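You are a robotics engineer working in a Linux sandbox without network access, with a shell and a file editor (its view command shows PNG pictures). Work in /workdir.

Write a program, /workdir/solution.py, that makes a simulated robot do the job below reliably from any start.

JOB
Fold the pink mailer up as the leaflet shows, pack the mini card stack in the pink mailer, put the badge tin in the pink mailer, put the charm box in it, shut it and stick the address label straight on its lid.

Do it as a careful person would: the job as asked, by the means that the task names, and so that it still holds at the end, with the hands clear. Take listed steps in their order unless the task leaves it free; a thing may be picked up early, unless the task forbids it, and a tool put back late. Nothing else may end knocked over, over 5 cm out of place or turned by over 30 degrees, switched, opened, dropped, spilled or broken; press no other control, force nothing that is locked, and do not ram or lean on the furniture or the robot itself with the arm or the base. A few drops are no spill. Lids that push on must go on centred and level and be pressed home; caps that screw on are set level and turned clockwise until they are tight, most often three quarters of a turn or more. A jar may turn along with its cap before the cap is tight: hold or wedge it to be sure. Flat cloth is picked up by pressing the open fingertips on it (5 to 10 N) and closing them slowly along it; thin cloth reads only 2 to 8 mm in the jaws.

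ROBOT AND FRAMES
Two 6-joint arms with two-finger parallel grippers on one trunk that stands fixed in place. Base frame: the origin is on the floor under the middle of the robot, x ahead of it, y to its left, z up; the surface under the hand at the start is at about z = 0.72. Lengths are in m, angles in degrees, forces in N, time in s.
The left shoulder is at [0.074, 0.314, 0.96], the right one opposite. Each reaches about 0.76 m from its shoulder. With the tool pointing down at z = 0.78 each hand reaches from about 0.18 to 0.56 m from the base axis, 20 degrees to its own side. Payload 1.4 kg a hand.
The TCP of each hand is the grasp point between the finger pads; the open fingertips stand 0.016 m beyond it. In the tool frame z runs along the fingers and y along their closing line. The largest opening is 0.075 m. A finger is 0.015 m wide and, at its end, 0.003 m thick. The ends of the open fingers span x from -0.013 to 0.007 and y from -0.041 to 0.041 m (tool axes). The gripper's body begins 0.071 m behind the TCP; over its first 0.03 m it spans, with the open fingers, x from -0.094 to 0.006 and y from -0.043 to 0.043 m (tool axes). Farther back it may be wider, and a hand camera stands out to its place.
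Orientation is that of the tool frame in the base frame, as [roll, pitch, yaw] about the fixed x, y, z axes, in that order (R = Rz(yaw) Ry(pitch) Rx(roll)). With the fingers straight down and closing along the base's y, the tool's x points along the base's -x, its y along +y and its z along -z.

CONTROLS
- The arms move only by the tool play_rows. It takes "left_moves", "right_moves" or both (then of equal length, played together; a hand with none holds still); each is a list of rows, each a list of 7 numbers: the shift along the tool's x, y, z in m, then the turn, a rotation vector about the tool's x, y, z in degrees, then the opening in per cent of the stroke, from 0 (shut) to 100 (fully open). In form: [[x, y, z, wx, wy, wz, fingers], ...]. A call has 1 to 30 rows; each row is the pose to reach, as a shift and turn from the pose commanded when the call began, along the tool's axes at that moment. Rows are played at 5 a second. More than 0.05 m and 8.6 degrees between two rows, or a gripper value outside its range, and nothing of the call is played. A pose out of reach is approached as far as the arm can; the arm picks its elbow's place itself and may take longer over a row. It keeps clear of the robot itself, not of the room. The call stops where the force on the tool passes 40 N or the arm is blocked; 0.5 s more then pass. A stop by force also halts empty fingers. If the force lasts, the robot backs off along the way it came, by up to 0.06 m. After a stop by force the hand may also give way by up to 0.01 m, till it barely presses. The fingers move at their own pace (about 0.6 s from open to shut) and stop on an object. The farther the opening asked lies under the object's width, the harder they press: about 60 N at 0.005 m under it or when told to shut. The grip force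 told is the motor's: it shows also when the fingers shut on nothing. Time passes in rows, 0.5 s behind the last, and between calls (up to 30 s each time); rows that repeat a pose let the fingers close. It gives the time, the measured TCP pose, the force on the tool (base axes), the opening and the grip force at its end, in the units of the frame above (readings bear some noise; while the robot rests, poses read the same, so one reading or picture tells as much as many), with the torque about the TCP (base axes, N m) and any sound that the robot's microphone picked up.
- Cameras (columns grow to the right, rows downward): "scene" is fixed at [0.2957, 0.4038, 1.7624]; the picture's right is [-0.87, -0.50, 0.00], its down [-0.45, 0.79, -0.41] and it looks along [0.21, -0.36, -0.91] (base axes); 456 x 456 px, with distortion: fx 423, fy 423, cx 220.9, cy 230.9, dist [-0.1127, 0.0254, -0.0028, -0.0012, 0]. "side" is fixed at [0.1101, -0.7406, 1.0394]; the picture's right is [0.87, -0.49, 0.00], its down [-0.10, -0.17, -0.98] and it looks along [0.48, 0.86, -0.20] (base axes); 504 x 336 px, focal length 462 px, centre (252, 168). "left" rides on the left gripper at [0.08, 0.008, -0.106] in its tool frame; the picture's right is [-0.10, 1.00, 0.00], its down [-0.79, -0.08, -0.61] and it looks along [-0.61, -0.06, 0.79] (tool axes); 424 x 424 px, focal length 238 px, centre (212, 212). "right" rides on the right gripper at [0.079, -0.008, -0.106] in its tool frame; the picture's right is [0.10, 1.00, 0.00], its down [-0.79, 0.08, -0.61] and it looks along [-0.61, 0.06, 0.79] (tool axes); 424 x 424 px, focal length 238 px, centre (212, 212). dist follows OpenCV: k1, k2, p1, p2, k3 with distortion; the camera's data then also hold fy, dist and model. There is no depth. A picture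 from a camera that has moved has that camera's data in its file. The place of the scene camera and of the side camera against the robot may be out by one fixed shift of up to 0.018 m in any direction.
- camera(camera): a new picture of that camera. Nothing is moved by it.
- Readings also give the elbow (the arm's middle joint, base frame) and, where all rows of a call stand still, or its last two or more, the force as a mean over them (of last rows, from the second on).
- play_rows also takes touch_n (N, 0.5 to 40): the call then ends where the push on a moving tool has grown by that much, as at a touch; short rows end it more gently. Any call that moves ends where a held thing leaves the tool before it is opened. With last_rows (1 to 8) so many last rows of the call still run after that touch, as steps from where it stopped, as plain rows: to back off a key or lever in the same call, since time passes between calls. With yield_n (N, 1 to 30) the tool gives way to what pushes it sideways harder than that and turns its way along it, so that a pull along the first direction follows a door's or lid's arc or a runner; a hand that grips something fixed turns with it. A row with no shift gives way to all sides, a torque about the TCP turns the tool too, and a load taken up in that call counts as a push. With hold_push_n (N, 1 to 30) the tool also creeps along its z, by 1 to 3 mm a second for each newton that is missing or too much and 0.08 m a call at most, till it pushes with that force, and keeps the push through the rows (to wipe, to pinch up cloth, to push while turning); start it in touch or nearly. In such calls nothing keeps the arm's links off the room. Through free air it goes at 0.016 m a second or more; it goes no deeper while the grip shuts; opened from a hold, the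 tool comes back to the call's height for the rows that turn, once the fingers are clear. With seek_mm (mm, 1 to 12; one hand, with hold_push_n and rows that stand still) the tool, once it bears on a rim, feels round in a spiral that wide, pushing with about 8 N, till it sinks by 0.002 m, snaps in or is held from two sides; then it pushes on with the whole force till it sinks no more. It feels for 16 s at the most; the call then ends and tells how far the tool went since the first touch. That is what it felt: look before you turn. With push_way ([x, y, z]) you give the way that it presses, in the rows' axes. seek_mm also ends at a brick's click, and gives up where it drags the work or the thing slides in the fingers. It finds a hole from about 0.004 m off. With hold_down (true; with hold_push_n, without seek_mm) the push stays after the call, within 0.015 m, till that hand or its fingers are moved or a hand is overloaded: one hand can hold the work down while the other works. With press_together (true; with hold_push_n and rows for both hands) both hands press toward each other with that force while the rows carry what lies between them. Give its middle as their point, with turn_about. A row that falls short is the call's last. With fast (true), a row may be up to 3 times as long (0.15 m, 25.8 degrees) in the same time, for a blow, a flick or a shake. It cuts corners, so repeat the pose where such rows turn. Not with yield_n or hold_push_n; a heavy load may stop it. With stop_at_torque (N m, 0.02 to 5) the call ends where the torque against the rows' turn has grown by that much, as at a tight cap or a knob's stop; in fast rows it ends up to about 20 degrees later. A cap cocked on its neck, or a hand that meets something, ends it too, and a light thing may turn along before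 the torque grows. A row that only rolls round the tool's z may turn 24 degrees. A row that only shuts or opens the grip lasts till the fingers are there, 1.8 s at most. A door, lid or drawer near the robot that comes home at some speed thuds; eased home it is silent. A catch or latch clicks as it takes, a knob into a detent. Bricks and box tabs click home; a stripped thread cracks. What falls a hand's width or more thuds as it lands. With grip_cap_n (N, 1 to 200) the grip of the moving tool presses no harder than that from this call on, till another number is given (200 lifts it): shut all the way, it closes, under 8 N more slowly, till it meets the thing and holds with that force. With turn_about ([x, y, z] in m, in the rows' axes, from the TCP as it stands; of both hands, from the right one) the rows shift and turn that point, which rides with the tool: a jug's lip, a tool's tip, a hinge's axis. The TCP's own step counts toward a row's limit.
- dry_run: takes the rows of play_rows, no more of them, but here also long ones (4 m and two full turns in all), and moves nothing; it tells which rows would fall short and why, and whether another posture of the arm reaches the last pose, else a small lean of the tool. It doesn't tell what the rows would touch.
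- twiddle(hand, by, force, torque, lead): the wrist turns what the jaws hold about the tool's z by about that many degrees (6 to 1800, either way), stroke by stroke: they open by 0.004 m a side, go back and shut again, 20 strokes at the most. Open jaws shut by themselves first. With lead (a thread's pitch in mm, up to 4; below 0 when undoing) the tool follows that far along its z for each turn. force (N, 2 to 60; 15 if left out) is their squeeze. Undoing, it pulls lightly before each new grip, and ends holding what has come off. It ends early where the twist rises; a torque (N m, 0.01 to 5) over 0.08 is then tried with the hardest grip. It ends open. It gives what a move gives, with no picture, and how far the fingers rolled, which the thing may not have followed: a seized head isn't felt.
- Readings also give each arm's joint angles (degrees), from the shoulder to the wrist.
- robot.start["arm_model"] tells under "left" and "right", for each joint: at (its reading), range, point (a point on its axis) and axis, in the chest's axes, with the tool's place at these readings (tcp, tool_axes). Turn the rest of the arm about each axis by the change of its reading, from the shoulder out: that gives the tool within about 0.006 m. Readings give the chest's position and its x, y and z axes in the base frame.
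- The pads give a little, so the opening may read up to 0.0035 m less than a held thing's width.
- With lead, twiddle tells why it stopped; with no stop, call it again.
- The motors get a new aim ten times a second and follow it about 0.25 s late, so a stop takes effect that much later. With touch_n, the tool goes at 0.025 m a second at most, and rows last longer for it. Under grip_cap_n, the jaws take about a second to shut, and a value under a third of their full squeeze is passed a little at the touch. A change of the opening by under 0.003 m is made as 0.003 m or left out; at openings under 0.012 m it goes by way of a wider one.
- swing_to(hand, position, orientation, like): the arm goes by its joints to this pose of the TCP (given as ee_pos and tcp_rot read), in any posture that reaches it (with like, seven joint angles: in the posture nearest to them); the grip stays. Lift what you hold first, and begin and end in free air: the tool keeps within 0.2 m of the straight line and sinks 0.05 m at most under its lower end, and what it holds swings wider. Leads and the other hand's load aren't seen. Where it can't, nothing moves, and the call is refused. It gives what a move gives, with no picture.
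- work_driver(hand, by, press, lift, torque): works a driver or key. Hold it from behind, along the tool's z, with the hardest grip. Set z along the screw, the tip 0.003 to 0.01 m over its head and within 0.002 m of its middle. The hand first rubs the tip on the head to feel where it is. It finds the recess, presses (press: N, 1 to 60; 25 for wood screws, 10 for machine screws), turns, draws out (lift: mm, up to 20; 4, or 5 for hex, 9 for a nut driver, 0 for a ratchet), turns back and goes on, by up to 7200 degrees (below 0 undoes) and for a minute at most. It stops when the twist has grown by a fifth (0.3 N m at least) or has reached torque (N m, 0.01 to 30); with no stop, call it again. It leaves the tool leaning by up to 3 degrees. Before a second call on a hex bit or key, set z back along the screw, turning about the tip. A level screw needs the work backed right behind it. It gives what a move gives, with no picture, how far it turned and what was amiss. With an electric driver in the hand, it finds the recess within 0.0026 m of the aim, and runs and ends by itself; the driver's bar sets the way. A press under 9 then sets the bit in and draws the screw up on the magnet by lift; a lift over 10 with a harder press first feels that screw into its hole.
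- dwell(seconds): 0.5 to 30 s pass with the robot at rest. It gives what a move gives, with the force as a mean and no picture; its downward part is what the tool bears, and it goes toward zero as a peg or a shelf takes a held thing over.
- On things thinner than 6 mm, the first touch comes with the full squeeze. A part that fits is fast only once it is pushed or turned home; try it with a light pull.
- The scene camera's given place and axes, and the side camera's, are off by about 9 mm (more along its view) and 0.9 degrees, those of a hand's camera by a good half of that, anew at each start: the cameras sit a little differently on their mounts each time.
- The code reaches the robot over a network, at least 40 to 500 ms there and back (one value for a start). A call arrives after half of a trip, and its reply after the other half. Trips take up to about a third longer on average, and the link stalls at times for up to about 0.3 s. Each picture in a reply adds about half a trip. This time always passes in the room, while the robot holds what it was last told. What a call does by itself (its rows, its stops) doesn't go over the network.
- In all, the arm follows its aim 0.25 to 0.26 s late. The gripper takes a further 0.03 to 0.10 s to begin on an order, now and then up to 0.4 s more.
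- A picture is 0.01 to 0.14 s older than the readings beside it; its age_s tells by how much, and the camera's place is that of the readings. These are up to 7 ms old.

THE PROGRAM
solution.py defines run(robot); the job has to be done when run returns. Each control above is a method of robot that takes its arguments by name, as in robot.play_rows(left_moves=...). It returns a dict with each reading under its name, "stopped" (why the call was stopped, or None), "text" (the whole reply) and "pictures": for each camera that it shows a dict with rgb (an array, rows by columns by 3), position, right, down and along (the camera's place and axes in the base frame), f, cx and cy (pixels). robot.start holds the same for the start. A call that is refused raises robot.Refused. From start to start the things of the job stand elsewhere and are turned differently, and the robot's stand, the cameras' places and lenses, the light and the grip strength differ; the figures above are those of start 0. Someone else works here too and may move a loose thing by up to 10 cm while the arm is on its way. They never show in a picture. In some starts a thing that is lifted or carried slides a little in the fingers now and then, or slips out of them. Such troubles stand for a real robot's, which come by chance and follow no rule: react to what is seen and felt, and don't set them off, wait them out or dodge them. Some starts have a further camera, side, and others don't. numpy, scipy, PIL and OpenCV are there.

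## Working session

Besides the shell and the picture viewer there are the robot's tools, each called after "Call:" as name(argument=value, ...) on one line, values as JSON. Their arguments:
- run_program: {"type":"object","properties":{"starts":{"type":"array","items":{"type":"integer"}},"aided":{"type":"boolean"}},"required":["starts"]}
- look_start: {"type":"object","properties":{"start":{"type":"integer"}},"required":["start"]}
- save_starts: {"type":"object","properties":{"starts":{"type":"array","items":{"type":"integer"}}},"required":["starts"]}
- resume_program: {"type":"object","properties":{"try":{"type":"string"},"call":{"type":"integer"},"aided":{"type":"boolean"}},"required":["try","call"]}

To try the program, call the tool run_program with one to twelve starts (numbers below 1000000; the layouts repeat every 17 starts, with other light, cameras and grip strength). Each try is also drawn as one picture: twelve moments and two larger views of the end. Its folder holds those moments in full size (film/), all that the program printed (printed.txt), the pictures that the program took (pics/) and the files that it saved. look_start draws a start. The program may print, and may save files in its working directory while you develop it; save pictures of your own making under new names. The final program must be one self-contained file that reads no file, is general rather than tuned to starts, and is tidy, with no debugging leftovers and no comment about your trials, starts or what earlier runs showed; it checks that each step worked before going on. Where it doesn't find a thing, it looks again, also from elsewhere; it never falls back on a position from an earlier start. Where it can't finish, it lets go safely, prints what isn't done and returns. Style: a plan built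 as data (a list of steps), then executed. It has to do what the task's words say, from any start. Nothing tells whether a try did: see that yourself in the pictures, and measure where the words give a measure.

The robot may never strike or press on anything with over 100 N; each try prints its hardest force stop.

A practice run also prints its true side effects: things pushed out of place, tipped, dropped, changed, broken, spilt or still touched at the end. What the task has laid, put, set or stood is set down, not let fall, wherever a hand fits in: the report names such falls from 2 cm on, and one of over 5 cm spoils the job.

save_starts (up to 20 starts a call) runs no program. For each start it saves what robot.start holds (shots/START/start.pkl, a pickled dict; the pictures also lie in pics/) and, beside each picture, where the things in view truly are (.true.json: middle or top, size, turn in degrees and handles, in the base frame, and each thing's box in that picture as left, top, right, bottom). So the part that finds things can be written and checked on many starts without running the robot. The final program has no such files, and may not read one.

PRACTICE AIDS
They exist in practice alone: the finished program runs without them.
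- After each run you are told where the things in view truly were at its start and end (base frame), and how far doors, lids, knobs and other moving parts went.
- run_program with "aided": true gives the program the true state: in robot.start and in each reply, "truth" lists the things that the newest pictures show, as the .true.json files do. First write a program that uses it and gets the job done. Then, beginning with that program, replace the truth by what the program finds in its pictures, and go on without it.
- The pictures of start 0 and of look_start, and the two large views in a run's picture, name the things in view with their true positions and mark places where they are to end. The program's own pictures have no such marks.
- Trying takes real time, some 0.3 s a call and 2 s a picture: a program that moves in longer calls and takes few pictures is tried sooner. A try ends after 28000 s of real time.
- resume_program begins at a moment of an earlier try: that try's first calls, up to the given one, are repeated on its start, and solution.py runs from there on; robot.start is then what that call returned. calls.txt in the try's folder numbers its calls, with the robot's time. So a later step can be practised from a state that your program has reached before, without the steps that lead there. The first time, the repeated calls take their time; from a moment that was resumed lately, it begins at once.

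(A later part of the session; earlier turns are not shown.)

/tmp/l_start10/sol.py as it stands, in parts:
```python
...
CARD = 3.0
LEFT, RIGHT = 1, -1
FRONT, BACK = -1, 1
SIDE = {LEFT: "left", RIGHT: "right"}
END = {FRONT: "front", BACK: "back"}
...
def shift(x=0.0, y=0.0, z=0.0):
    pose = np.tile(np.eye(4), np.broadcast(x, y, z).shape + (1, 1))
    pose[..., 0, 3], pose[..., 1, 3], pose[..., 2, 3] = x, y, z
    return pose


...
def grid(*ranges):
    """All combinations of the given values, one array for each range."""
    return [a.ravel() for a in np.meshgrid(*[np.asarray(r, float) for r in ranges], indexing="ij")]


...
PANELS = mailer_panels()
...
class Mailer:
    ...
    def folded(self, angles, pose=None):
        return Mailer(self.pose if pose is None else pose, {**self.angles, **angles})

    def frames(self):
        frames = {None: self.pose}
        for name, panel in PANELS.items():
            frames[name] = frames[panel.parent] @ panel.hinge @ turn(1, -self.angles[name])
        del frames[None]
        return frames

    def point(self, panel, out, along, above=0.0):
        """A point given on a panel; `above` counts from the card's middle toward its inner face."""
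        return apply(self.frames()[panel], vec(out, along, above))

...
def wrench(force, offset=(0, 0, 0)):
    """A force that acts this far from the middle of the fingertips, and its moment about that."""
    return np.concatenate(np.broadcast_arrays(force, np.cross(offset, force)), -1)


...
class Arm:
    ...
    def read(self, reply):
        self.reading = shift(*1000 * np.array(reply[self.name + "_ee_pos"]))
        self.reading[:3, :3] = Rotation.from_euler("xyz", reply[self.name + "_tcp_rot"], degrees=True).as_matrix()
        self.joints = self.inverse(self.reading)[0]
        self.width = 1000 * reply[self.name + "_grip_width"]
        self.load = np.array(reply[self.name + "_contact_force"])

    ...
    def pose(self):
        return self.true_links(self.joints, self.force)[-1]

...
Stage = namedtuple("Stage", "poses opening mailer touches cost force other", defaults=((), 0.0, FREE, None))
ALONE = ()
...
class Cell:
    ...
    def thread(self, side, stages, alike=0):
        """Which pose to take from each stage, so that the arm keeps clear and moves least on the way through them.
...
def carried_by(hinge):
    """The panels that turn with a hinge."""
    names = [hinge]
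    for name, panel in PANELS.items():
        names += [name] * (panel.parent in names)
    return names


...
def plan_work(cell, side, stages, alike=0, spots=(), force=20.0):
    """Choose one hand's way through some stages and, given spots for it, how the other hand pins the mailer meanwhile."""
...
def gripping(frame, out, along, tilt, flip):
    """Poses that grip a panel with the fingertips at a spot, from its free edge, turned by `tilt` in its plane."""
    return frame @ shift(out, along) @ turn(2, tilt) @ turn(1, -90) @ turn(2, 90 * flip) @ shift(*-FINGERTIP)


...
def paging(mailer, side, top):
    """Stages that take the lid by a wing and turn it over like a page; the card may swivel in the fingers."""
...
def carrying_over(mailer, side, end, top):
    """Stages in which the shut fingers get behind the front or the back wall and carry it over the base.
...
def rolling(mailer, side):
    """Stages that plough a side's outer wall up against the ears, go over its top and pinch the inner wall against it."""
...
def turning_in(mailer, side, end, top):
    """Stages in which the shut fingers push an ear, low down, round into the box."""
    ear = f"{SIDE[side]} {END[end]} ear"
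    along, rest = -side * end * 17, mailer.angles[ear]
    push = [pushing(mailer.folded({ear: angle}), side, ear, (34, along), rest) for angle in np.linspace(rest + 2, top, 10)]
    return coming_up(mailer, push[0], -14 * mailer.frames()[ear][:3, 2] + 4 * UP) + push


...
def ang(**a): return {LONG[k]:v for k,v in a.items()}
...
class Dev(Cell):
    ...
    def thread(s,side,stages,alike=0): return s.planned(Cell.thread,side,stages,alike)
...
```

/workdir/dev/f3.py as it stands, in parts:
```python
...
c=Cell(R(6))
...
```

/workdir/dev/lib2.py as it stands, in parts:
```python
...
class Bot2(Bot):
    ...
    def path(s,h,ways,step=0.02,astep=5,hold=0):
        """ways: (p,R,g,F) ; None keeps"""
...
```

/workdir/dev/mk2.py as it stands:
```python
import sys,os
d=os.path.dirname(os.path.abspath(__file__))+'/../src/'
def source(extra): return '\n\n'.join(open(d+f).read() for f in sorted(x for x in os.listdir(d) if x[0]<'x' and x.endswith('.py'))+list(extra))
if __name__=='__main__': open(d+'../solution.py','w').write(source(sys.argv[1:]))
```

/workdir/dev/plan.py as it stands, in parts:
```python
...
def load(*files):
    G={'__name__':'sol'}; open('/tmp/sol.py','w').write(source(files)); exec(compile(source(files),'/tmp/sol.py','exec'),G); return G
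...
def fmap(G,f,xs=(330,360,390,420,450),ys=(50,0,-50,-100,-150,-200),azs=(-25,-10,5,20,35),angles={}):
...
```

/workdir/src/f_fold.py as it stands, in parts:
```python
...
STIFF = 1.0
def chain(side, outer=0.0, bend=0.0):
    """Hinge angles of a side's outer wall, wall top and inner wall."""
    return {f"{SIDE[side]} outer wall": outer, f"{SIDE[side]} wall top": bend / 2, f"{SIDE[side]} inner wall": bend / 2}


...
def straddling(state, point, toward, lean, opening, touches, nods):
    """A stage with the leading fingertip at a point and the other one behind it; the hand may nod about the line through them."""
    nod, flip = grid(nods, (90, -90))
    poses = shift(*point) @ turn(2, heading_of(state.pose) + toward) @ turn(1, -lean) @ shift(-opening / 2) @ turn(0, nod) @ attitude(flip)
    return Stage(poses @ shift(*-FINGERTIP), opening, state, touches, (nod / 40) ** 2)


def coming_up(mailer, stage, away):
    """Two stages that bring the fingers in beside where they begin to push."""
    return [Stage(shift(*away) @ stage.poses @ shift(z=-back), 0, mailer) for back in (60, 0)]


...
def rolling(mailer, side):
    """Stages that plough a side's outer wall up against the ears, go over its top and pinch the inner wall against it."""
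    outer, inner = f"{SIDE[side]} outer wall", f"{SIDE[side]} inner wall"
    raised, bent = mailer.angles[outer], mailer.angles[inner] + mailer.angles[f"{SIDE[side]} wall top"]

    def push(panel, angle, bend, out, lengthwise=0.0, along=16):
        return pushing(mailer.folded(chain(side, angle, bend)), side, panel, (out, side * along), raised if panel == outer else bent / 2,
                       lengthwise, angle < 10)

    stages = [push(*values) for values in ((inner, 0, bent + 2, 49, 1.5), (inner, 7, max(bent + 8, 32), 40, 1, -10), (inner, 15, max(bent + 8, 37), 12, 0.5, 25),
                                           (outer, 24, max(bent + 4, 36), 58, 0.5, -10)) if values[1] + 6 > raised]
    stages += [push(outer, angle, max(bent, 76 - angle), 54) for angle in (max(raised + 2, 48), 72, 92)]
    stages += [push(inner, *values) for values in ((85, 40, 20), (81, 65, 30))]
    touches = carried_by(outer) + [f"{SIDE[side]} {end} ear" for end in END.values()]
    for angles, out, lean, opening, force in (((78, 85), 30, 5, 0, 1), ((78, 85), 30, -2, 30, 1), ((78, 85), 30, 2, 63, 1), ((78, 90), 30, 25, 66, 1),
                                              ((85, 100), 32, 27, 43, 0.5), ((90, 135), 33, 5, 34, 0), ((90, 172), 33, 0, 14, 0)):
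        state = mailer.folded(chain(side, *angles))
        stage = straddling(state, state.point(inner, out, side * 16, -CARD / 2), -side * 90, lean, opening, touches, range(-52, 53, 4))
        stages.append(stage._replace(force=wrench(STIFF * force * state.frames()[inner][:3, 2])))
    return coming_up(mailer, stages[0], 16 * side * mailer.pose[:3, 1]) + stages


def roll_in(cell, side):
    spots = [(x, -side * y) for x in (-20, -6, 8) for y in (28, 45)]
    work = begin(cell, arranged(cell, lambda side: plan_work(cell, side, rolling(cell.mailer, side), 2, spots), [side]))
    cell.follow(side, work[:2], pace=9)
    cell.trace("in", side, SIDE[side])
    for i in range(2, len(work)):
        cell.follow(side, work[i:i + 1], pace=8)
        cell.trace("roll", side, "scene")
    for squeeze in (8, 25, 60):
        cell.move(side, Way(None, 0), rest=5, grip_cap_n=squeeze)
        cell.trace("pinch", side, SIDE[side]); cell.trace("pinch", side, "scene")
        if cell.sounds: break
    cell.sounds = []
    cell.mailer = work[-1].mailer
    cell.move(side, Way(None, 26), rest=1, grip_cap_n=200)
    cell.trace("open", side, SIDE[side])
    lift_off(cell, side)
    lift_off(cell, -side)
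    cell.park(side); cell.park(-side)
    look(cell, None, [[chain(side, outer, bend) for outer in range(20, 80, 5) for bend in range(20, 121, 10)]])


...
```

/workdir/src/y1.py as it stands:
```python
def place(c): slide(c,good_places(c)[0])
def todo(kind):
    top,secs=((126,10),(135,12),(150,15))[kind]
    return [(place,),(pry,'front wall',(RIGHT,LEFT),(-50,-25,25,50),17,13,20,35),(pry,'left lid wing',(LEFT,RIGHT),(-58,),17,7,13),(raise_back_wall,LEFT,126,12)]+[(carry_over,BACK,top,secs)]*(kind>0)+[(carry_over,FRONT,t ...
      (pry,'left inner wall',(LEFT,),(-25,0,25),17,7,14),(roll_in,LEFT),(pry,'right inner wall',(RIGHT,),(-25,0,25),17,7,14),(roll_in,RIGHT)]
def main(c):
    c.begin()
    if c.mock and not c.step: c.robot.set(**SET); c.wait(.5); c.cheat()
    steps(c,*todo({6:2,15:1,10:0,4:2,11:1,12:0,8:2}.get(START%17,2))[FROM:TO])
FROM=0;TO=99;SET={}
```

```bash
cd /workdir && cat dev/m1.py dev/plan.py dev/f3.py dev/roll.sh dev/m.sh; grep -h "thread" runs/046_start15/out.txt | tail -12 | cut -c1-200
```

```text
import sys; sys.path.insert(0,'/workdir/dev')
from plan import *
G=load(); globals().update({k:v for k,v in G.items() if not k.startswith('__')})
A=lambda **a:{ {''.join(w[0] for w in n.split()):n for n in PANELS}[k]:v for k,v in a.items()}
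ears=dict(lfe=85,lbe=85,rfe=85,rbe=85); L=dict(low=90,lwt=90,liw=90)
jobs={'bw':(lambda c:plan_work(c,LEFT,carrying_over(c.mailer,LEFT,BACK,146),2,[(-x,-y) for x in (14,24,32) for y in (20,42)]).effort,A(fw=22,bw=66,llw=10)),
'fw':(lambda c:plan_work(c,RIGHT,carrying_over(c.mailer,RIGHT,FRONT,146),2,[(x,y) for x in (14,24,32) for y in (20,42)]).effort,A(fw=22,bw=80,llw=10)),
'rl':(lambda c:plan_work(c,LEFT,rolling(c.mailer,LEFT),2,[(x,-y) for x in (-20,-6,8) for y in (28,45)]).effort,A(fw=80,bw=80,llw=10,liw=22,**ears)),
'rr':(lambda c:plan_work(c,RIGHT,rolling(c.mailer,RIGHT),2,[(x,y) for x in (-20,-6,8) for y in (28,45)]).effort,A(fw=80,bw=80,llw=10,riw=22,**ears,**L))}
for k in sys.argv[1:]:
    print(k); fmap(G,jobs[k][0],(340,370,400,430),(10,-40,-90),(-10,5,20),jobs[k][1])
"""planner-only harness: G, cell = setup(layout)"""
import sys,os,pickle,time; sys.path.insert(0,os.path.dirname(__file__))
import numpy as np
from mk2 import source
def load(*files):
    G={'__name__':'sol'}; open('/tmp/sol.py','w').write(source(files)); exec(compile(source(files),'/tmp/sol.py','exec'),G); return G
class R:
    def __init__(s,l): s.start=pickle.load(open(f'/workdir/shots/{l}/start.pkl','rb'))
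def fmap(G,f,xs=(330,360,390,420,450),ys=(50,0,-50,-100,-150,-200),azs=(-25,-10,5,20,35),angles={}):
    c=G['Cell'](R(6)); print('      '+' | '.join(f'az {a:<{3*len(ys)-4}}' for a in azs)); print('      '+' | '.join(' '.join('%2d'%(abs(y)//10) for y in ys) for a in azs))
    for x in xs:
        o=[]
        for az in azs:
            row=[]
            for y in ys:
                c.mailer=G['Mailer'](G['flat_pose'](x,y,az),angles)
                try: row.append('%2d'%min(99,f(c)))
                except G['Trouble']: row.append(' .')
            o.append(' '.join(row))
        print(f'x {x} '+' | '.join(o))
def room(c,side,stages): return min(c.arms[side].solve(s.poses)[1] for s in stages)
from plan import *
G=load('x_dev.py'); globals().update({k:v for k,v in G.items() if k!='__name__'})
c=Cell(R(6))
def att(c,P):
    R=(inv(flat_pose(0,0,heading_of(c.mailer.pose)))@P)[:3,:3]; tw,ln=atan(R[1,2],R[0,2]),np.degrees(np.arccos(np.clip(-R[2,2],-1,1))); U=inv(attitude(0,tw,ln))[:3,:3]@R
    return f'{wrap(-atan(U[1,0],U[0,0])):.0f}/{tw:.0f}/{ln:.0f}'
def why(c,side,stages,n=3):
    for j,st in enumerate(stages):
        st=st._replace(other=ALONE) if st.other is None else st
        q,room=c.arms[side].solve(st.poses); k=(room>1)&np.isfinite(st.cost)
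        if not k.any(): print('    ',j,'unreachable',room.max().round(1)); continue
        M=c.margins(side,q[k],pick(st,k)); w=np.min(list(M.values()),0); cost=c.rate(side,st)[1]
        i=w.argmax(); print('    ',j,'reach',k.sum(),'free',(w>-12).sum(),{n:round(v[i]) for n,v in M.items() if v[i]<0},[(att(c,st.poses[b]),round(cost[b])) for b in np.argsort(cost)[:n] if np.isfinite(cost[b])])
#!/bin/bash
# roll.sh mu walls [more]
cd /workdir; W=260 dev/m.sh 6 x_dev.py y1.py film=3 "G={'FROM':10,'TO':12,'SET':dict(fw=$2,bw=$2,llw=10,lfe=85,lbe=85,rfe=85,rbe=85),'VERBOSE':2,'STEP':0,'HARD':999}" "pose=(.393,-.044,15)" mu_table=.9 mu_finger=$1 "${@:3}" 2>&1 | sed -n '/>> roll/,$p' | sed 's/ F\[.*\] w/ w/; s/lag.*fw=/fw=/; s/llw.*rbe=[0-9]*//; s/ l=[-0-9.]*//' | head -${N:-34}
#!/bin/bash
cd /workdir; python3 dev/loc2.py "$@" 2>&1 | grep -v '^  File\|^    [a-z~^]\|^ *[~^]\|^Traceback' | sed 's/ 721.4\]/]/; s/ 0\.0 / /' | cut -c1-${W:-230}
   thread right 0.6s room 8 effort 20 {'mailer': (-2, 2)} -80/45/36 -80/40/48
   thread left 0.7s room 52 effort 11 {'mailer': (-2, 4)} -100/-60/12
   thread right 0.8s room 10 effort 51 {'beam': (-5, 0), 'table': (-11, 1), 'mailer': (-4, 2)} -60/16/60 -40/40/48
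   thread left 1.8s room 10 effort 5 {} 40/-45/36
   thread right 0.6s room 12 effort 49 {'beam': (-7, 0), 'table': (-11, 1), 'mailer': (-4, 2)} -60/16/60 -40/40/48
   thread left 1.7s room 10 effort 5 {} 40/-45/36
   thread right 0.6s room 17 effort 22 {'mailer': (-4, 11)} -20/65/60 -60/60/48
   thread left 1.8s room 24 effort 5 {} 40/-45/36
   thread left 0.1s room 13 effort 8 {} 0/-40/48
   thread right 0.2s room 23 effort 0 {} -80/-80/0
   thread right 0.6s room 25 effort 24 {'mailer': (-2, 2)} -20/80/48 -60/60/48
   thread left 1.9s room 26 effort 5 {} 40/-45/36
```

```bash
cd /workdir && cat > dev/t1.py <<'EOF'
from f3 import *
def swinging(mailer, top, start=34):
    along, tilt, flip = grid((-70,-50,-30,30,50,70), range(-70, 71, 10), (1, -1))
    def stage(angle, opening=0.0, out=42):
        state = mailer.folded({"front wall": angle})
        poses = gripping(state.frames()["front wall"], out, along, tilt, flip)
        return Stage(poses, opening, state, ("front wall","left front ear","right front ear"), (tilt / 60) ** 2 + (along / 60) ** 2)
    first=stage(start,30)._replace(mailer=mailer)
    return [first._replace(poses=first.poses@shift(z=-40)),first]+[stage(a) for a in np.linspace(start,top,9)],(along,tilt,flip)
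def f(side,top,start,verbose=0):
    def g(c):
        st,v=swinging(c.mailer,top,start); st=[s._replace(other=ALONE) for s in st]
        i=c.thread(side,st,len(st)-1)[0]
        if verbose: print([x[i] for x in v])
        return c.effort
    return g
if __name__=='__main__':
  for side in (RIGHT,LEFT):
    for top,start in ((140,36),(110,36)):
        print(side,top,start); fmap(G,f(side,top,start),(340,380,420,460),(40,-20,-80,-140),(-25,-5,15,35),{'front wall':20})
EOF
cd dev && time python3 t1.py
```

```text
-1 140 36
      az -25      | az -5       | az 15       | az 35      
       4  2  8 14 |  4  2  8 14 |  4  2  8 14 |  4  2  8 14
x 340  .  .  .  . |  .  .  .  . |  .  .  .  . |  .  .  .  .
x 380  .  .  .  . |  .  .  .  . |  .  .  .  . |  .  .  .  .
x 420  .  .  .  . |  .  .  .  . |  .  .  .  . |  .  .  .  .
x 460  . 27 24 37 |  .  .  .  . |  .  .  .  . |  .  .  .  .
-1 110 36
      az -25      | az -5       | az 15       | az 35      
       4  2  8 14 |  4  2  8 14 |  4  2  8 14 |  4  2  8 14
x 340  .  .  .  . |  .  .  .  . |  .  .  .  . | 16 16 16 16
x 380  .  .  .  . |  .  .  .  . |  .  .  .  . |  1  0  0  0
x 420  . 11  0  0 |  .  .  .  . | 17  8  7  1 |  .  1  0  0
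x 460  0  0  0  0 |  . 35  6  0 |  0  0  0  0 |  .  .  1  0
1 140 36
      az -25      | az -5       | az 15       | az 35      
       4  2  8 14 |  4  2  8 14 |  4  2  8 14 |  4  2  8 14
x 340  .  .  .  . |  .  .  .  . |  .  .  .  . |  .  .  .  .
x 380  .  .  .  . |  .  .  .  . |  .  .  .  . |  .  .  .  .
x 420  .  .  .  . |  .  .  .  . |  .  .  .  . |  4  4  .  .
x 460  .  .  .  . |  .  .  .  . |  .  .  .  . |  0  1  7  8
1 110 36
      az -25      | az -5       | az 15       | az 35      
       4  2  8 14 |  4  2  8 14 |  4  2  8 14 |  4  2  8 14
x 340  .  .  .  . |  .  .  .  . |  .  .  .  . |  .  .  .  .
x 380  7  2  7  7 |  .  .  .  . |  .  .  .  . | 10  .  .  .
x 420  0  0  1  . |  .  .  .  . |  .  .  .  . |  0  0  4  .
x 460  1  .  .  . | 23 18 27 13 |  1  5 29  . |  0  0  0  7
real	0m6.738s
user	0m6.812s
sys	0m0.040s
```

```bash
cd /workdir && cp src/f_fold.py /tmp/f_fold_046.py && python3 - <<'EOF'
import re
s=open('src/f_fold.py').read()
a=s.index("    stages += [push(outer, angle, max(bent, 76 - angle), 54)")
b=s.index("def roll_in(")
s=s[:a]+'''    stages += [push(outer, angle, max(bent, 76 - angle), 54) for angle in (max(raised + 2, 48), 70, 88)]
    stages += [push(inner, *values) for values in ((72, bent + 4, 24), (66, bent + 18, 47), (64, 62, 47), (64, 80, 46))]
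    touches = carried_by(outer) + [f"{SIDE[side]} {end} ear" for end in END.values()]
    for angles, out, lean, opening, force in (((64, 94), 45, 42, 0, 1), ((64, 94), 45, 45, 30, 1), ((64, 96), 45, 45, 66, 1), ((66, 98), 45, 45, 55, 1),
                                              ((78, 112), 43, 24, 45, 1), ((86, 140), 40, 5, 33, 0), ((90, 170), 36, 0, 15, 0)):
        state = mailer.folded(chain(side, *angles))
        stage = straddling(state, state.point(inner, out, side * 16, -CARD / 2), -side * 90, lean, opening, touches, range(-52, 53, 4))
        stages.append(stage._replace(force=wrench(STIFF * force * state.frames()[inner][:3, 2])))
    return coming_up(mailer, stages[0], 16 * side * mailer.pose[:3, 1]) + stages


'''+s[b:]
open('src/f_fold.py','w').write(s)
s=open('src/y1.py').read()
print(s)
EOF
N=40 dev/roll.sh .6 66
```

```text
def place(c): slide(c,good_places(c)[0])
def todo(kind):
    top,secs=((126,10),(135,12),(150,15))[kind]
    return [(place,),(pry,'front wall',(RIGHT,LEFT),(-50,-25,25,50),17,13,20,35),(pry,'left lid wing',(LEFT,RIGHT),(-58,),17,7,13),(raise_back_wall,LEFT,126,12)]+[(carry_over,BACK,top,secs)]*(kind>0)+[(carry_over,FRONT,top,secs),(fold_ear,RIGHT,FRONT),(fold_ear,RIGHT,BACK),(fold_ear,LEFT,FRONT),(fold_ear,LEFT,BACK),
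      (pry,'left inner wall',(LEFT,),(-25,0,25),17,7,14),(roll_in,LEFT),(pry,'right inner wall',(RIGHT,),(-25,0,25),17,7,14),(roll_in,RIGHT)]
def main(c):
    c.begin()
    if c.mock and not c.step: c.robot.set(**SET); c.wait(.5); c.cheat()
    steps(c,*todo({6:2,15:1,10:0,4:2,11:1,12:0,8:2}.get(START%17,2))[FROM:TO])
FROM=0;TO=99;SET={}

>> roll_in 1
   thread left 0.8s room 6 effort 31 {'table': (-2, 1), 'mailer': (-3, 5)} -20/-90/70 0/-82/60 0/-80/48 3/-78/43 2/-84/45 0/-90/45 2/-71/25 1/-17/17 0/0/16
   thread right 1.1s room 46 effort 7 {} 40/45/36
#29 t51 in tip[-16.2 220.9  19.3] err[-0.2  0.   0.3] w0.0 fw=66 bw=64 lfe=85 lbe=85 liw=24 
#30 t52 roll tip[-16.5 204.2  18.7] err[-0.5 -0.6 -0.3] w-0.0 fw=66 bw=64 lfe=85 lbe=85 low=0.5 lwt=2.1 liw=26 
#31 t54 roll tip[  9.  191.4  32.1] err[-1.  -0.4 -0.7] w-0.0 fw=66 bw=64 lfe=85 lbe=85 low=7.9 lwt=4.2 liw=28 
#32 t56 roll tip[-24.3 165.7  28.8] err[ 0.7 -0.5  0.7] w-0.0 fw=66 bw=64 lfe=85 lbe=85 low=18 lwt=4.9 liw=28 
#33 t58 roll tip[  8.7 143.6  19.6] err[-1.3 -0.2  0.3] w-0.0 fw=66 bw=64 lfe=85 lbe=85 low=26 lwt=1.9 liw=24 
#34 t60 roll tip[-13.4 128.   38.7] err[ 2.6 -0.2  0.5] w-0.0 fw=66 bw=64 lfe=85 lbe=85 low=49 liw=24 
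#35 t61 roll tip[-14.8 110.3  50.4] err[ 1.2  0.1 -0.6] w-0.0 fw=66 bw=64 lfe=85 lbe=85 low=70 liw=24 
#36 t62 roll tip[-14.8  93.4  54.1] err[ 1.2  0.7 -1.3] w-0.0 fw=66 bw=64 lfe=88 lbe=88 low=88 liw=24 
#37 t64 roll tip[-16.  106.   91.9] err[ 0.   0.3 -0.4] w-0.0 fw=66 bw=64 lfe=86 lbe=86 low=68 lwt=11 liw=31 
#38 t65 roll tip[-16.9 101.8 110.3] err[-0.9  0.7 -0.9] w0.0 fw=66 bw=64 lfe=86 lbe=86 low=65 lwt=13 liw=33 
#39 t67 roll tip[-15.9  88.8 105.3] err[ 0.1 -0.5  1. ] w-0.0 fw=66 bw=64 lfe=86 lbe=86 low=65 lwt=24 liw=38 
#40 t68 roll tip[-16.   77.6  95. ] err[ 0.  -0.7  1.2] w-0.0 fw=66 bw=64 lfe=86 lbe=86 low=64 lwt=36 liw=45 
#41 t69 roll tip[-15.8  71.7  83.9] err[ 0.2 -0.5  1. ] w-0.0 fw=66 bw=64 lfe=86 lbe=86 low=63 lwt=46 liw=50 
#42 t70 roll tip[-15.9  77.5  79.9] err[ 0.1 -5.3  7.6] w29.9 fw=66 bw=64 lfe=82 lbe=82 low=47 lwt=59 liw=58 
#43 t71 roll tip[-13.9  75.9  92.3] err[  2.1 -18.9  34.2] w65.6 fw=67 bw=65 lfe=73 lbe=74 low=40 lwt=61 liw=58 
#44 t72 roll tip[-12.7  71.8  88.5] err[  3.3 -15.7  28.7] w54.7 fw=66 bw=64 lfe=90 lbe=90 low=47 lwt=62 liw=57 
#45 t74 roll tip[-11.2  56.2  78.3] err[  4.8 -18.3  25.3] w44.8 fw=68 bw=66 lfe=113 lbe=112 low=59 lwt=62 liw=56 
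#46 t75 roll tip[-10.5  48.1  69.6] err[  5.5 -25.8  31.6] w32.9 fw=70 bw=68 lfe=125 lbe=123 low=69 lwt=59 liw=56 
#47 t76 roll tip[-10.1  48.6  65.5] err[  5.9 -32.5  35.6] w14.9 fw=71 bw=70 lfe=130 lbe=128 low=76 lwt=55 liw=59 
#48 t78 pinch tip[-9.8 52.6 63.2] err[  6.2 -28.4  33.2] w-0.0 fw=72 bw=71 lfe=136 lbe=135 low=79 lwt=54 liw=59 
#48 t78 pinch tip[-9.8 52.6 63.2] err[  6.2 -28.4  33.2] w-0.0 fw=72 bw=71 lfe=136 lbe=135 low=79 lwt=54 liw=59 
#49 t80 pinch tip[-9.7 52.6 63.2] err[  6.3 -28.5  33.2] w-0.0 fw=72 bw=71 lfe=136 lbe=134 low=79 lwt=54 liw=59 
#49 t80 pinch tip[-9.7 52.6 63.2] err[  6.3 -28.5  33.2] w-0.0 fw=72 bw=71 lfe=136 lbe=134 low=79 lwt=54 liw=59 
#50 t82 pinch tip[-9.6 52.4 63.1] err[  6.4 -28.6  33.1] w-0.0 fw=72 bw=71 lfe=136 lbe=134 low=79 lwt=54 liw=60 
#50 t82 pinch tip[-9.6 52.4 63.1] err[  6.4 -28.6  33.1] w-0.0 fw=72 bw=71 lfe=136 lbe=134 low=79 lwt=54 liw=60 
#51 t83 open tip[-9.7 43.6 66.5] err[  6.3 -37.4  36.6] w25.9 fw=69 bw=68 lfe=126 lbe=125 low=76 lwt=52 liw=62 
#55 t95 done | [394.4 -48.6] 15.6 fw=66 bw=64 lfe=86 lbe=86 low=45 lwt=31 liw=33 
near {'d': 0.002, 'who': ('left_rail', 'right_rail'), 'call': 51} hits []
```

```bash
cd /workdir && python3 - <<'EOF'
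s=open('src/f_fold.py').read()
s=s.replace("((64, 94), 45, 42, 0, 1), ((64, 94), 45, 45, 30, 1), ((64, 96), 45, 45, 66, 1), ((66, 98), 45, 45, 55, 1),","((64, 94), 45, 10, 0, 1), ((64, 96), 45, 10, 34, 1), ((64, 98), 45, 12, 68, 1), ((64, 98), 45, 42, 68, 1), ((67, 100), 45, 40, 54, 1),")
open('src/f_fold.py','w').write(s)
EOF
(N=40 dev/roll.sh .6 66 > /tmp/a.txt &  N=40 dev/roll.sh 1.0 80 > /tmp/b.txt; wait); grep -v "^#.*pinch.*XX" /tmp/a.txt | sed -n '2,3p;11,40p' | awk '!s[$1]++'; sed -n '11,40p' /tmp/b.txt | awk '!s[$1]++'
```

```text
   thread left 1.0s room 6 effort 53 {'table': (-2, 1), 'mailer': (-3, 5)} -20/-90/70 0/-82/60 0/-80/48 0/-67/36 0/-60/24 1/-31/19 1/-39/16 1/-56/14 -2/-96/42 0/-90/40 1/-80/24 1/-22/13 0/0/12
#36 t62 roll tip[-15.5  93.8  55.2] err[ 0.5  0.3 -0.2] w-0.0 fw=66 bw=64 lfe=89 lbe=88 low=88 liw=24 
#37 t64 roll tip[-16.  107.6  91.7] err[-0.   0.7 -0.8] w-0.0 fw=66 bw=64 lfe=86 lbe=86 low=69 lwt=10 liw=31 
#38 t65 roll tip[-16.2 102.5 111.2] err[-0.2  0.4 -0.4] w-0.0 fw=66 bw=64 lfe=86 lbe=86 low=64 lwt=14 liw=33 
#39 t67 roll tip[-16.3  89.  105.8] err[-0.3 -0.9  1. ] w-0.0 fw=66 bw=64 lfe=86 lbe=86 low=64 lwt=25 liw=39 
#40 t68 roll tip[-16.1  77.4  95.1] err[-0.1 -1.1  1. ] w-0.0 fw=66 bw=64 lfe=86 lbe=86 low=63 lwt=37 liw=45 
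#41 t69 roll tip[-16.3  71.2  83.6] err[-0.3 -1.   0.7] w-0.0 fw=66 bw=64 lfe=86 lbe=86 low=62 lwt=47 liw=51 
#42 t70 roll tip[-16.2  87.   78.1] err[-0.2 -1.2 -0.4] w34.0 fw=66 bw=64 lfe=86 lbe=86 low=58 lwt=51 liw=54 
#43 t71 roll tip[-16.2 102.5  73.6] err[-0.2 -1.6  0.8] w68.0 fw=66 bw=64 lfe=86 lbe=86 low=55 lwt=52 liw=55 
#44 t73 roll tip[-16.1  95.7  57.5] err[-0.1 -0.4  0.3] w68.0 fw=66 bw=64 lfe=85 lbe=85 low=54 lwt=52 liw=54 
#45 t74 roll tip[-16.5  88.3  58.6] err[-0.5  1.4 -1.4] w54.1 fw=66 bw=64 lfe=85 lbe=85 low=64 lwt=50 liw=53 
#46 t76 roll tip[-16.5  75.4  53.2] err[-0.5  1.   0.1] w45.0 fw=66 bw=64 lfe=86 lbe=86 low=82 lwt=56 liw=54 
#47 t77 roll tip[-16.   75.   41.9] err[-0.   1.2  3.9] w33.1 fw=66 bw=64 lfe=88 lbe=88 low=87 lwt=70 liw=68 
#48 t78 roll tip[-15.7  82.2  35.9] err[0.3 1.1 6. ] w15.3 fw=65 bw=64 lfe=90 lbe=90 low=90 lwt=70 liw=100 
   SOUND #49 a click
#49 t80 pinch tip[-15.7  85.4  34.6] err[0.3 4.4 4.7] w9.9 fw=65 bw=64 lfe=90 lbe=90 low=90 lwt=72 liw=109 
#50 t81 open tip[-16.3  84.3  30. ] err[-0.3  3.2  0.1] w26.0 fw=65 bw=64 lfe=89 lbe=89 low=89 lwt=75 liw=91 
#54 t93 done | [394.4 -48.7] 15.7 fw=65 bw=64 lfe=89 lbe=88 low=88 lwt=78 liw=89 
near {'d': 0.016, 'who': ('left_rail', 'right_rail'), 'call': 51} hits []
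#36 t62 roll tip[-14.4  93.1  55.5] err[1.6 0.2 0.1] w-0.0 fw=80 bw=79 lfe=89 lbe=89 low=88 lwt=0.6 liw=24 
#37 t64 roll tip[-16.2 107.2  91.3] err[-0.2  0.6 -1.1] w-0.0 fw=80 bw=79 lfe=86 lbe=86 low=69 lwt=8.6 liw=30 
#38 t65 roll tip[-15.3 102.6 111.5] err[ 0.7  0.1 -0.1] w-0.0 fw=80 bw=79 lfe=86 lbe=86 low=65 lwt=13 liw=32 
#39 t66 roll tip[-15.6  89.  106. ] err[ 0.4 -1.   1.2] w-0.0 fw=80 bw=79 lfe=86 lbe=86 low=64 lwt=25 liw=39 
#40 t67 roll tip[-15.6  77.3  95.2] err[ 0.4 -1.2  1.1] w-0.0 fw=80 bw=79 lfe=86 lbe=86 low=64 lwt=37 liw=45 
#41 t68 roll tip[-15.9  71.2  83.8] err[ 0.1 -1.   0.9] w-0.0 fw=80 bw=79 lfe=86 lbe=86 low=62 lwt=48 liw=50 
#42 t70 roll tip[-16.   86.8  79.3] err[ 0.  -1.4  0.8] w34.0 fw=80 bw=79 lfe=86 lbe=86 low=60 lwt=50 liw=52 
#43 t71 roll tip[-16.2 102.7  73.6] err[-0.2 -1.4  0.8] w68.0 fw=80 bw=79 lfe=86 lbe=86 low=58 lwt=51 liw=54 
#44 t73 roll tip[-16.   96.   57.3] err[-0.  -0.1  0.2] w68.0 fw=80 bw=79 lfe=85 lbe=85 low=58 lwt=51 liw=53 
#45 t74 roll tip[-16.2  89.2  58.6] err[-0.2  2.3 -1.3] w54.1 fw=80 bw=79 lfe=85 lbe=85 low=64 lwt=50 liw=55 
#46 t75 roll tip[-16.3  75.2  53.3] err[-0.3  0.8  0.2] w45.0 fw=80 bw=79 lfe=88 lbe=88 low=84 lwt=56 liw=55 
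#47 t76 roll tip[-15.7  73.7  43.9] err[ 0.3 -0.1  5.9] w33.1 fw=80 bw=80 lfe=89 lbe=90 low=89 lwt=67 liw=69 
#48 t78 roll tip[-15.4  81.8  39.8] err[0.6 0.8 9.8] w15.3 fw=80 bw=80 lfe=93 lbe=93 low=90 lwt=73 liw=96 
   SOUND #49 a click
#49 t79 pinch tip[-15.3  85.6  38.6] err[0.7 4.5 8.7] w10.1 fw=81 bw=80 lfe=90 lbe=90 low=90 lwt=73 liw=108 
#50 t80 open tip[-15.   84.1  30.4] err[1.  3.1 0.4] w26.0 fw=81 bw=81 lfe=89 lbe=89 low=89 lwt=74 liw=92 
#54 t93 done | [393.2 -47.7] 15.5 fw=81 bw=81 lfe=89 lbe=89 low=89 lwt=77 liw=89 
near {'d': 0.015, 'who': ('left_cap7', 'beam'), 'call': 52} hits []
```

```bash
cd /workdir && cat > dev/m1.py <<'EOF'
import sys; sys.path.insert(0,'/workdir/dev')
from plan import *
G=load(); globals().update({k:v for k,v in G.items() if not k.startswith('__')})
A=lambda **a:{ {''.join(w[0] for w in n.split()):n for n in PANELS}[k]:v for k,v in a.items()}
ears=dict(lfe=85,lbe=85,rfe=85,rbe=85); L=dict(low=90,lwt=90,liw=90)
jobs={'bw':(lambda c:plan_work(c,LEFT,carrying_over(c.mailer,LEFT,BACK,146),2,[(-x,-y) for x in (14,24,32) for y in (20,42)]).effort,A(fw=22,bw=66,llw=10)),
'fw':(lambda c:plan_work(c,RIGHT,carrying_over(c.mailer,RIGHT,FRONT,146),2,[(x,y) for x in (14,24) for y in (20,42)]).effort,A(fw=52,bw=80,llw=10)),
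'pl':(lambda c:plan_work(c,LEFT,paging(c.mailer,LEFT,126),3,[(x,-55) for x in (-38,-26)],22).effort,A(fw=22,llw=18)),
'pr':(lambda c:plan_work(c,RIGHT,paging(c.mailer,RIGHT,126),3,[(x,55) for x in (-38,-26)],22).effort,A(fw=22,rlw=18)),
'rl':(lambda c:plan_work(c,LEFT,rolling(c.mailer,LEFT),2,[(x,-y) for x in (-20,-6,8) for y in (28,45)]).effort,A(fw=80,bw=80,llw=10,liw=22,**ears)),
'rr':(lambda c:plan_work(c,RIGHT,rolling(c.mailer,RIGHT),2,[(x,y) for x in (-20,-6,8) for y in (28,45)]).effort,A(fw=80,bw=80,llw=10,riw=22,**ears,**L))}
for s in SIDE:
  for e in END: jobs[SIDE[s][0]+END[e][0]+'e']=(lambda c,s=s,e=e:plan_work(c,s,turning_in(c.mailer,s,e,140),2,[(x,-s*y) for x in (-16,0,16) for y in (15,42)]).effort,A(fw=80,bw=80,llw=10))
if __name__=='__main__':
  for k in sys.argv[1:]:
    print(k); fmap(G,jobs[k][0],(340,380,420),(-10,-90),(-10,5,20,35),jobs[k][1])
EOF
(python3 dev/m1.py pl fw bw rl lfe > /tmp/a.txt & python3 dev/m1.py pr rr rfe rbe lbe > /tmp/b.txt; wait); paste /tmp/a.txt /tmp/b.txt | expand -t 50
```

```text
pl                                                pr
      az -10 | az 5  | az 20 | az 35                    az -10 | az 5  | az 20 | az 35
       1  9 |  1  9 |  1  9 |  1  9                      1  9 |  1  9 |  1  9 |  1  9
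x 340  .  . | 63 39 | 49 39 |  .  .               x 340 55 64 |  .  . | 87  . | 82  .
x 380 52 51 | 44 36 | 41 35 | 41 34               x 380 43 50 | 53 67 | 52 55 | 60 67
x 420 49 48 | 42 36 | 37 33 | 37 33               x 420 41 48 | 47 51 | 54 58 | 76 85
fw                                                rr
      az -10 | az 5  | az 20 | az 35                    az -10 | az 5  | az 20 | az 35
       1  9 |  1  9 |  1  9 |  1  9                      1  9 |  1  9 |  1  9 |  1  9
x 340  .  . | 38 36 | 32 31 | 27 27               x 340 99 99 | 76 70 | 69 65 | 88 71
x 380  .  . | 30 30 | 27 27 | 26 26               x 380 87 80 | 72 63 | 67 67 | 67 97
x 420 58  . | 31 29 | 27 27 | 25 25               x 420 81 75 | 69 60 | 59 73 | 81 99
bw                                                rfe
      az -10 | az 5  | az 20 | az 35                    az -10 | az 5  | az 20 | az 35
       1  9 |  1  9 |  1  9 |  1  9                      1  9 |  1  9 |  1  9 |  1  9
x 340  .  . |  .  . |  .  . |  . 40               x 340 20 23 | 13 16 | 11 11 | 11 11
x 380  .  . | 76  . |  .  . |  . 39               x 380 14 14 | 11 11 | 11 11 | 11 11
x 420  .  . | 75  . |  .  . | 51 39               x 420 13 12 | 12 11 | 11 11 | 11 11
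rl                                                rbe
      az -10 | az 5  | az 20 | az 35                    az -10 | az 5  | az 20 | az 35
       1  9 |  1  9 |  1  9 |  1  9                      1  9 |  1  9 |  1  9 |  1  9
x 340 52 54 | 83 87 | 99 99 |  .  .               x 340 24 26 | 24 25 | 24 26 | 26 32
x 380 47 49 | 64 64 | 99 99 | 99  .               x 380 24 25 | 24 24 | 24 26 |  .  .
x 420 45 45 | 54 58 | 80 87 | 99 99               x 420 23 25 | 24 24 | 25 27 |  .  .
lfe                                               lbe
      az -10 | az 5  | az 20 | az 35                    az -10 | az 5  | az 20 | az 35
       1  9 |  1  9 |  1  9 |  1  9                      1  9 |  1  9 |  1  9 |  1  9
x 340 13 13 | 19 19 |  .  . |  .  .               x 340 25 23 | 27 22 | 37 34 | 86 88
x 380 11 12 | 14 12 | 19 19 | 41 41               x 380 25 23 | 23 22 | 27 27 | 39 39
x 420 11 12 | 13 13 | 13 14 | 19 19               x 420 25 23 | 23 22 | 22 21 | 29 27
```

```bash
cd /workdir/dev && cat > t2.py <<'EOF'
from t1 import *
for side,top,start,rest in ((RIGHT,140,52,52),(LEFT,140,52,52),(LEFT,140,36,20),(RIGHT,120,36,20)):
    print(side,top,start); fmap(G,f(side,top,start),(340,370,400,430),(10,-40,-90,-140),(-25,5,20,30,40,50),{'front wall':rest})
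EOF
python3 t2.py
```

```text
-1 140 52
      az -25      | az 5        | az 20       | az 30       | az 40       | az 50      
       1  4  9 14 |  1  4  9 14 |  1  4  9 14 |  1  4  9 14 |  1  4  9 14 |  1  4  9 14
x 340  .  . 36 36 |  .  .  .  . |  .  .  .  . |  .  .  .  . |  .  .  .  . |  .  .  .  .
x 370  0  0  0  0 | 13  .  .  . |  .  .  .  . |  .  .  .  . |  .  .  .  . |  .  .  .  .
x 400  0  0  0  0 |  .  .  .  . |  .  .  .  . |  .  .  .  . |  .  .  .  . |  .  .  .  .
x 430  0  0  0  0 |  .  .  .  . |  .  .  .  . |  .  .  .  . |  .  .  .  . |  .  .  .  .
1 140 52
      az -25      | az 5        | az 20       | az 30       | az 40       | az 50      
       1  4  9 14 |  1  4  9 14 |  1  4  9 14 |  1  4  9 14 |  1  4  9 14 |  1  4  9 14
x 340  .  .  .  . |  .  .  .  . |  .  .  .  . |  .  .  .  . |  3 36 36 37 |  4 21 23  .
x 370  .  .  .  . | 51 51  .  . |  1  1  6 31 |  0  0  0  3 |  0  0  0 12 |  0  0 23  .
x 400  .  .  .  . |  0  0  1  3 |  0  0  0  1 |  0  0  0  7 |  0  0  0  7 |  0  0  7  .
x 430  .  .  .  . |  1  1  1  2 |  0  0  0  0 |  0  0  0  0 |  0  0  0  0 |  0  0  0  0
1 140 36
      az -25      | az 5        | az 20       | az 30       | az 40       | az 50      
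       1  4  9 14 |  1  4  9 14 |  1  4  9 14 |  1  4  9 14 |  1  4  9 14 |  1  4  9 14
x 340  .  .  .  . |  .  .  .  . |  .  .  .  . |  .  .  .  . |  .  .  .  . |  .  .  .  .
x 370  .  .  .  . |  .  .  .  . |  .  .  .  . |  .  .  .  . |  .  .  .  . | 16  .  .  .
x 400  .  .  .  . |  .  .  .  . |  .  .  .  . |  .  .  .  . |  1 23  .  . |  0 23  .  .
x 430  .  .  .  . |  .  .  .  . |  .  .  .  . |  .  .  .  . |  0  0  7  . |  0  7  9  .
-1 120 36
      az -25      | az 5        | az 20       | az 30       | az 40       | az 50      
       1  4  9 14 |  1  4  9 14 |  1  4  9 14 |  1  4  9 14 |  1  4  9 14 |  1  4  9 14
x 340  .  .  .  . |  .  .  .  . |  .  .  .  . |  .  .  .  . |  .  .  7  6 |  .  .  5  1
x 370  .  .  .  . |  .  .  .  . |  .  .  .  . |  .  7  7  7 |  .  . 17  4 |  .  .  1  0
x 400  .  .  . 15 |  .  .  .  . |  7  6  7  7 |  .  .  .  4 |  .  .  .  1 |  .  .  1  0
x 430  .  5  5  0 |  .  .  .  . |  .  .  . 28 |  .  .  .  . |  .  .  .  2 |  .  .  3  0
```

```bash
cd /workdir/dev && cat > t1.py <<'EOF'
from f3 import *
def swinging(mailer, end, top, start=34):
    wall=f"{END[end]} wall"
    spots=np.array([(42,0),(42,30),(42,50),(42,70),(30,78),(30,100),(38,100)] if end==FRONT else [(30,78),(42,78),(30,100),(38,100)],float)
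    spot, s, tilt, flip = grid(range(len(spots)), (1,-1), range(-20 if end==FRONT else 40, 81, 10), (1, -1))
    out,along=spots[spot.astype(int)].T
    def stage(angle, opening=0.0):
        state = mailer.folded({wall: angle})
        poses = gripping(state.frames()[wall], out, s*along, s*tilt, flip)
        return Stage(poses, opening, state, (wall,f"left {END[end]} ear",f"right {END[end]} ear"), (tilt / 60) ** 2 + (along / 60) ** 2)
    first=stage(start,30)._replace(mailer=mailer)
    return [first._replace(poses=first.poses@shift(z=-50)),first]+[stage(a) for a in np.linspace(start,top,9)],(out,s*along,s*tilt,flip)
def f(side,end,top,start,verbose=0):
    def g(c):
        st,v=swinging(c.mailer,end,top,start); st=[s._replace(other=ALONE) for s in st]
        i=c.thread(side,st,len(st)-1)[0]
        if verbose: print([x[i] for x in v])
        return c.effort
    return g
EOF
cat > t2.py <<'EOF'
from t1 import *
for side,end,top,start,A in ((RIGHT,BACK,138,60,dict(bw=60,fw=52)),(LEFT,BACK,138,60,dict(bw=60,fw=52)),(LEFT,BACK,138,60,dict(bw=60,fw=80)),(LEFT,FRONT,140,52,dict(fw=52,bw=80)),(RIGHT,FRONT,100,36,dict(fw=20))):
    print(side,end,top,start,A); fmap(G,f(side,end,top,start),(340,370,400,430),(10,-40,-90,-140),(-25,-10,5,20,30,40),ang(**A))
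EOF
python3 t2.py
```

```text
-1 1 138 60 {'bw': 60, 'fw': 52}
      az -25      | az -10      | az 5        | az 20       | az 30       | az 40      
       1  4  9 14 |  1  4  9 14 |  1  4  9 14 |  1  4  9 14 |  1  4  9 14 |  1  4  9 14
x 340  .  .  .  . |  .  .  .  . |  .  .  .  . |  .  .  .  . |  .  .  .  . |  .  .  .  .
x 370  .  .  .  . |  .  .  .  . |  .  .  .  . |  .  .  .  . |  .  .  .  . |  .  .  .  .
x 400  .  .  .  . |  .  .  .  . |  .  .  .  . |  .  .  .  . |  .  .  .  . |  .  .  .  .
x 430  .  .  .  . |  .  .  .  . |  .  .  .  . |  .  .  .  . |  .  .  .  . |  .  .  .  .
1 1 138 60 {'bw': 60, 'fw': 52}
      az -25      | az -10      | az 5        | az 20       | az 30       | az 40      
       1  4  9 14 |  1  4  9 14 |  1  4  9 14 |  1  4  9 14 |  1  4  9 14 |  1  4  9 14
x 340  .  .  .  . |  .  .  .  . |  .  .  .  . |  .  .  .  . |  .  .  .  . |  .  .  .  .
x 370  .  .  .  . |  .  .  .  . |  .  .  .  . |  .  .  .  . |  .  .  .  . |  .  .  .  .
x 400  .  .  .  . |  .  .  .  . |  .  .  .  . |  .  .  .  . |  .  .  .  . |  .  .  .  .
x 430  .  .  .  . |  .  .  .  . |  .  .  .  . |  .  .  .  . |  .  .  .  . |  .  .  .  .
1 1 138 60 {'bw': 60, 'fw': 80}
      az -25      | az -10      | az 5        | az 20       | az 30       | az 40      
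       1  4  9 14 |  1  4  9 14 |  1  4  9 14 |  1  4  9 14 |  1  4  9 14 |  1  4  9 14
x 340  .  .  .  . |  .  .  .  . |  .  .  .  . |  .  .  .  . |  .  .  .  . |  .  .  .  .
x 370  .  .  .  . |  .  .  .  . |  .  .  .  . |  .  .  .  . |  .  .  .  . |  .  .  .  .
x 400  .  .  .  . |  .  .  .  . |  .  .  .  . |  .  .  .  . |  .  .  .  . |  .  .  .  .
x 430  .  .  .  . |  .  .  .  . |  .  .  .  . |  .  .  .  . |  .  .  .  . |  .  .  .  .
1 -1 140 52 {'fw': 52, 'bw': 80}
      az -25      | az -10      | az 5        | az 20       | az 30       | az 40      
       1  4  9 14 |  1  4  9 14 |  1  4  9 14 |  1  4  9 14 |  1  4  9 14 |  1  4  9 14
x 340  .  .  .  . |  .  .  .  . |  .  .  .  . |  .  .  .  . |  .  .  .  . |  .  .  .  .
x 370  .  .  .  . |  .  .  .  . |  .  .  .  . |  .  .  .  . |  .  .  .  . |  .  .  .  .
x 400  .  .  .  . |  .  .  .  . |  .  .  .  . |  .  .  .  . |  .  .  .  . |  .  .  .  .
x 430  .  .  .  . |  .  .  .  . |  .  .  .  . |  .  .  .  . |  .  .  .  . |  .  .  .  .
-1 -1 100 36 {'fw': 20}
      az -25      | az -10      | az 5        | az 20       | az 30       | az 40      
       1  4  9 14 |  1  4  9 14 |  1  4  9 14 |  1  4  9 14 |  1  4  9 14 |  1  4  9 14
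x 340  .  .  .  . |  .  .  .  . |  .  .  .  . |  .  .  .  . | 32 32 31 31 |  1  1  1  1
x 370  .  .  . 23 |  .  .  .  . |  .  .  .  . | 39 38 39 38 |  2  2  2  2 |  0  0  0  0
x 400  .  9  1  1 |  .  .  .  . |  .  .  .  . |  2  2  1  1 |  0  0  0  0 |  0  0  0  0
x 430  2  0  0  0 | 36 33  8  0 |  .  . 54 16 |  0  0  0  0 |  0  0  0  0 |  0  0  0  0
```

```bash
cd /workdir/dev && cat > t2.py <<'EOF'
from f3 import *
X=(350,380,410); Y=(-10,-90); AZ=(5,20,30,40)
k=sys.argv[1]
for fw in (80,52):
  print(k,fw)
  if k=='pl': fmap(G,lambda c:plan_work(c,LEFT,paging(c.mailer,LEFT,126),3,[(x,-55) for x in (-34,-22)],22).effort,X,Y,AZ,ang(fw=fw,llw=18))
  else:
    fmap(G,lambda c:plan_work(c,LEFT,carrying_over(c.mailer,LEFT,BACK,146),2,[(-x,-y) for x, y in ((12, 20), (12, 42), (24, 25), (24, 48), (33, 52),(20,62))]).effort,X,Y,AZ,ang(fw=fw,bw=64,llw=10))
EOF
(python3 t2.py pl > /tmp/a.txt & python3 t2.py bw > /tmp/b.txt; wait); paste /tmp/a.txt /tmp/b.txt | expand -t 50
```

```text
pl 80                                             bw 80
      az 5  | az 20 | az 30 | az 40                     az 5  | az 20 | az 30 | az 40
       1  9 |  1  9 |  1  9 |  1  9                      1  9 |  1  9 |  1  9 |  1  9
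x 350  .  . |  .  . |  .  . |  .  .               x 350  .  . |  .  . |  .  . |  .  .
x 380  .  . |  .  . |  .  . |  .  .               x 380  .  . |  .  . |  .  . |  .  .
x 410  .  . |  .  . |  .  . |  .  .               x 410  .  . |  .  . |  .  . |  .  .
pl 52                                             bw 52
      az 5  | az 20 | az 30 | az 40                     az 5  | az 20 | az 30 | az 40
       1  9 |  1  9 |  1  9 |  1  9                      1  9 |  1  9 |  1  9 |  1  9
x 350  .  . |  .  . |  . 65 |  .  .               x 350  .  . |  .  . |  .  . |  .  .
x 380  .  . |  .  . |  . 63 | 69 64               x 380  .  . |  .  . |  .  . |  .  .
x 410  .  . |  .  . |  . 62 | 66 62               x 410  .  . |  .  . |  .  . |  .  .
```

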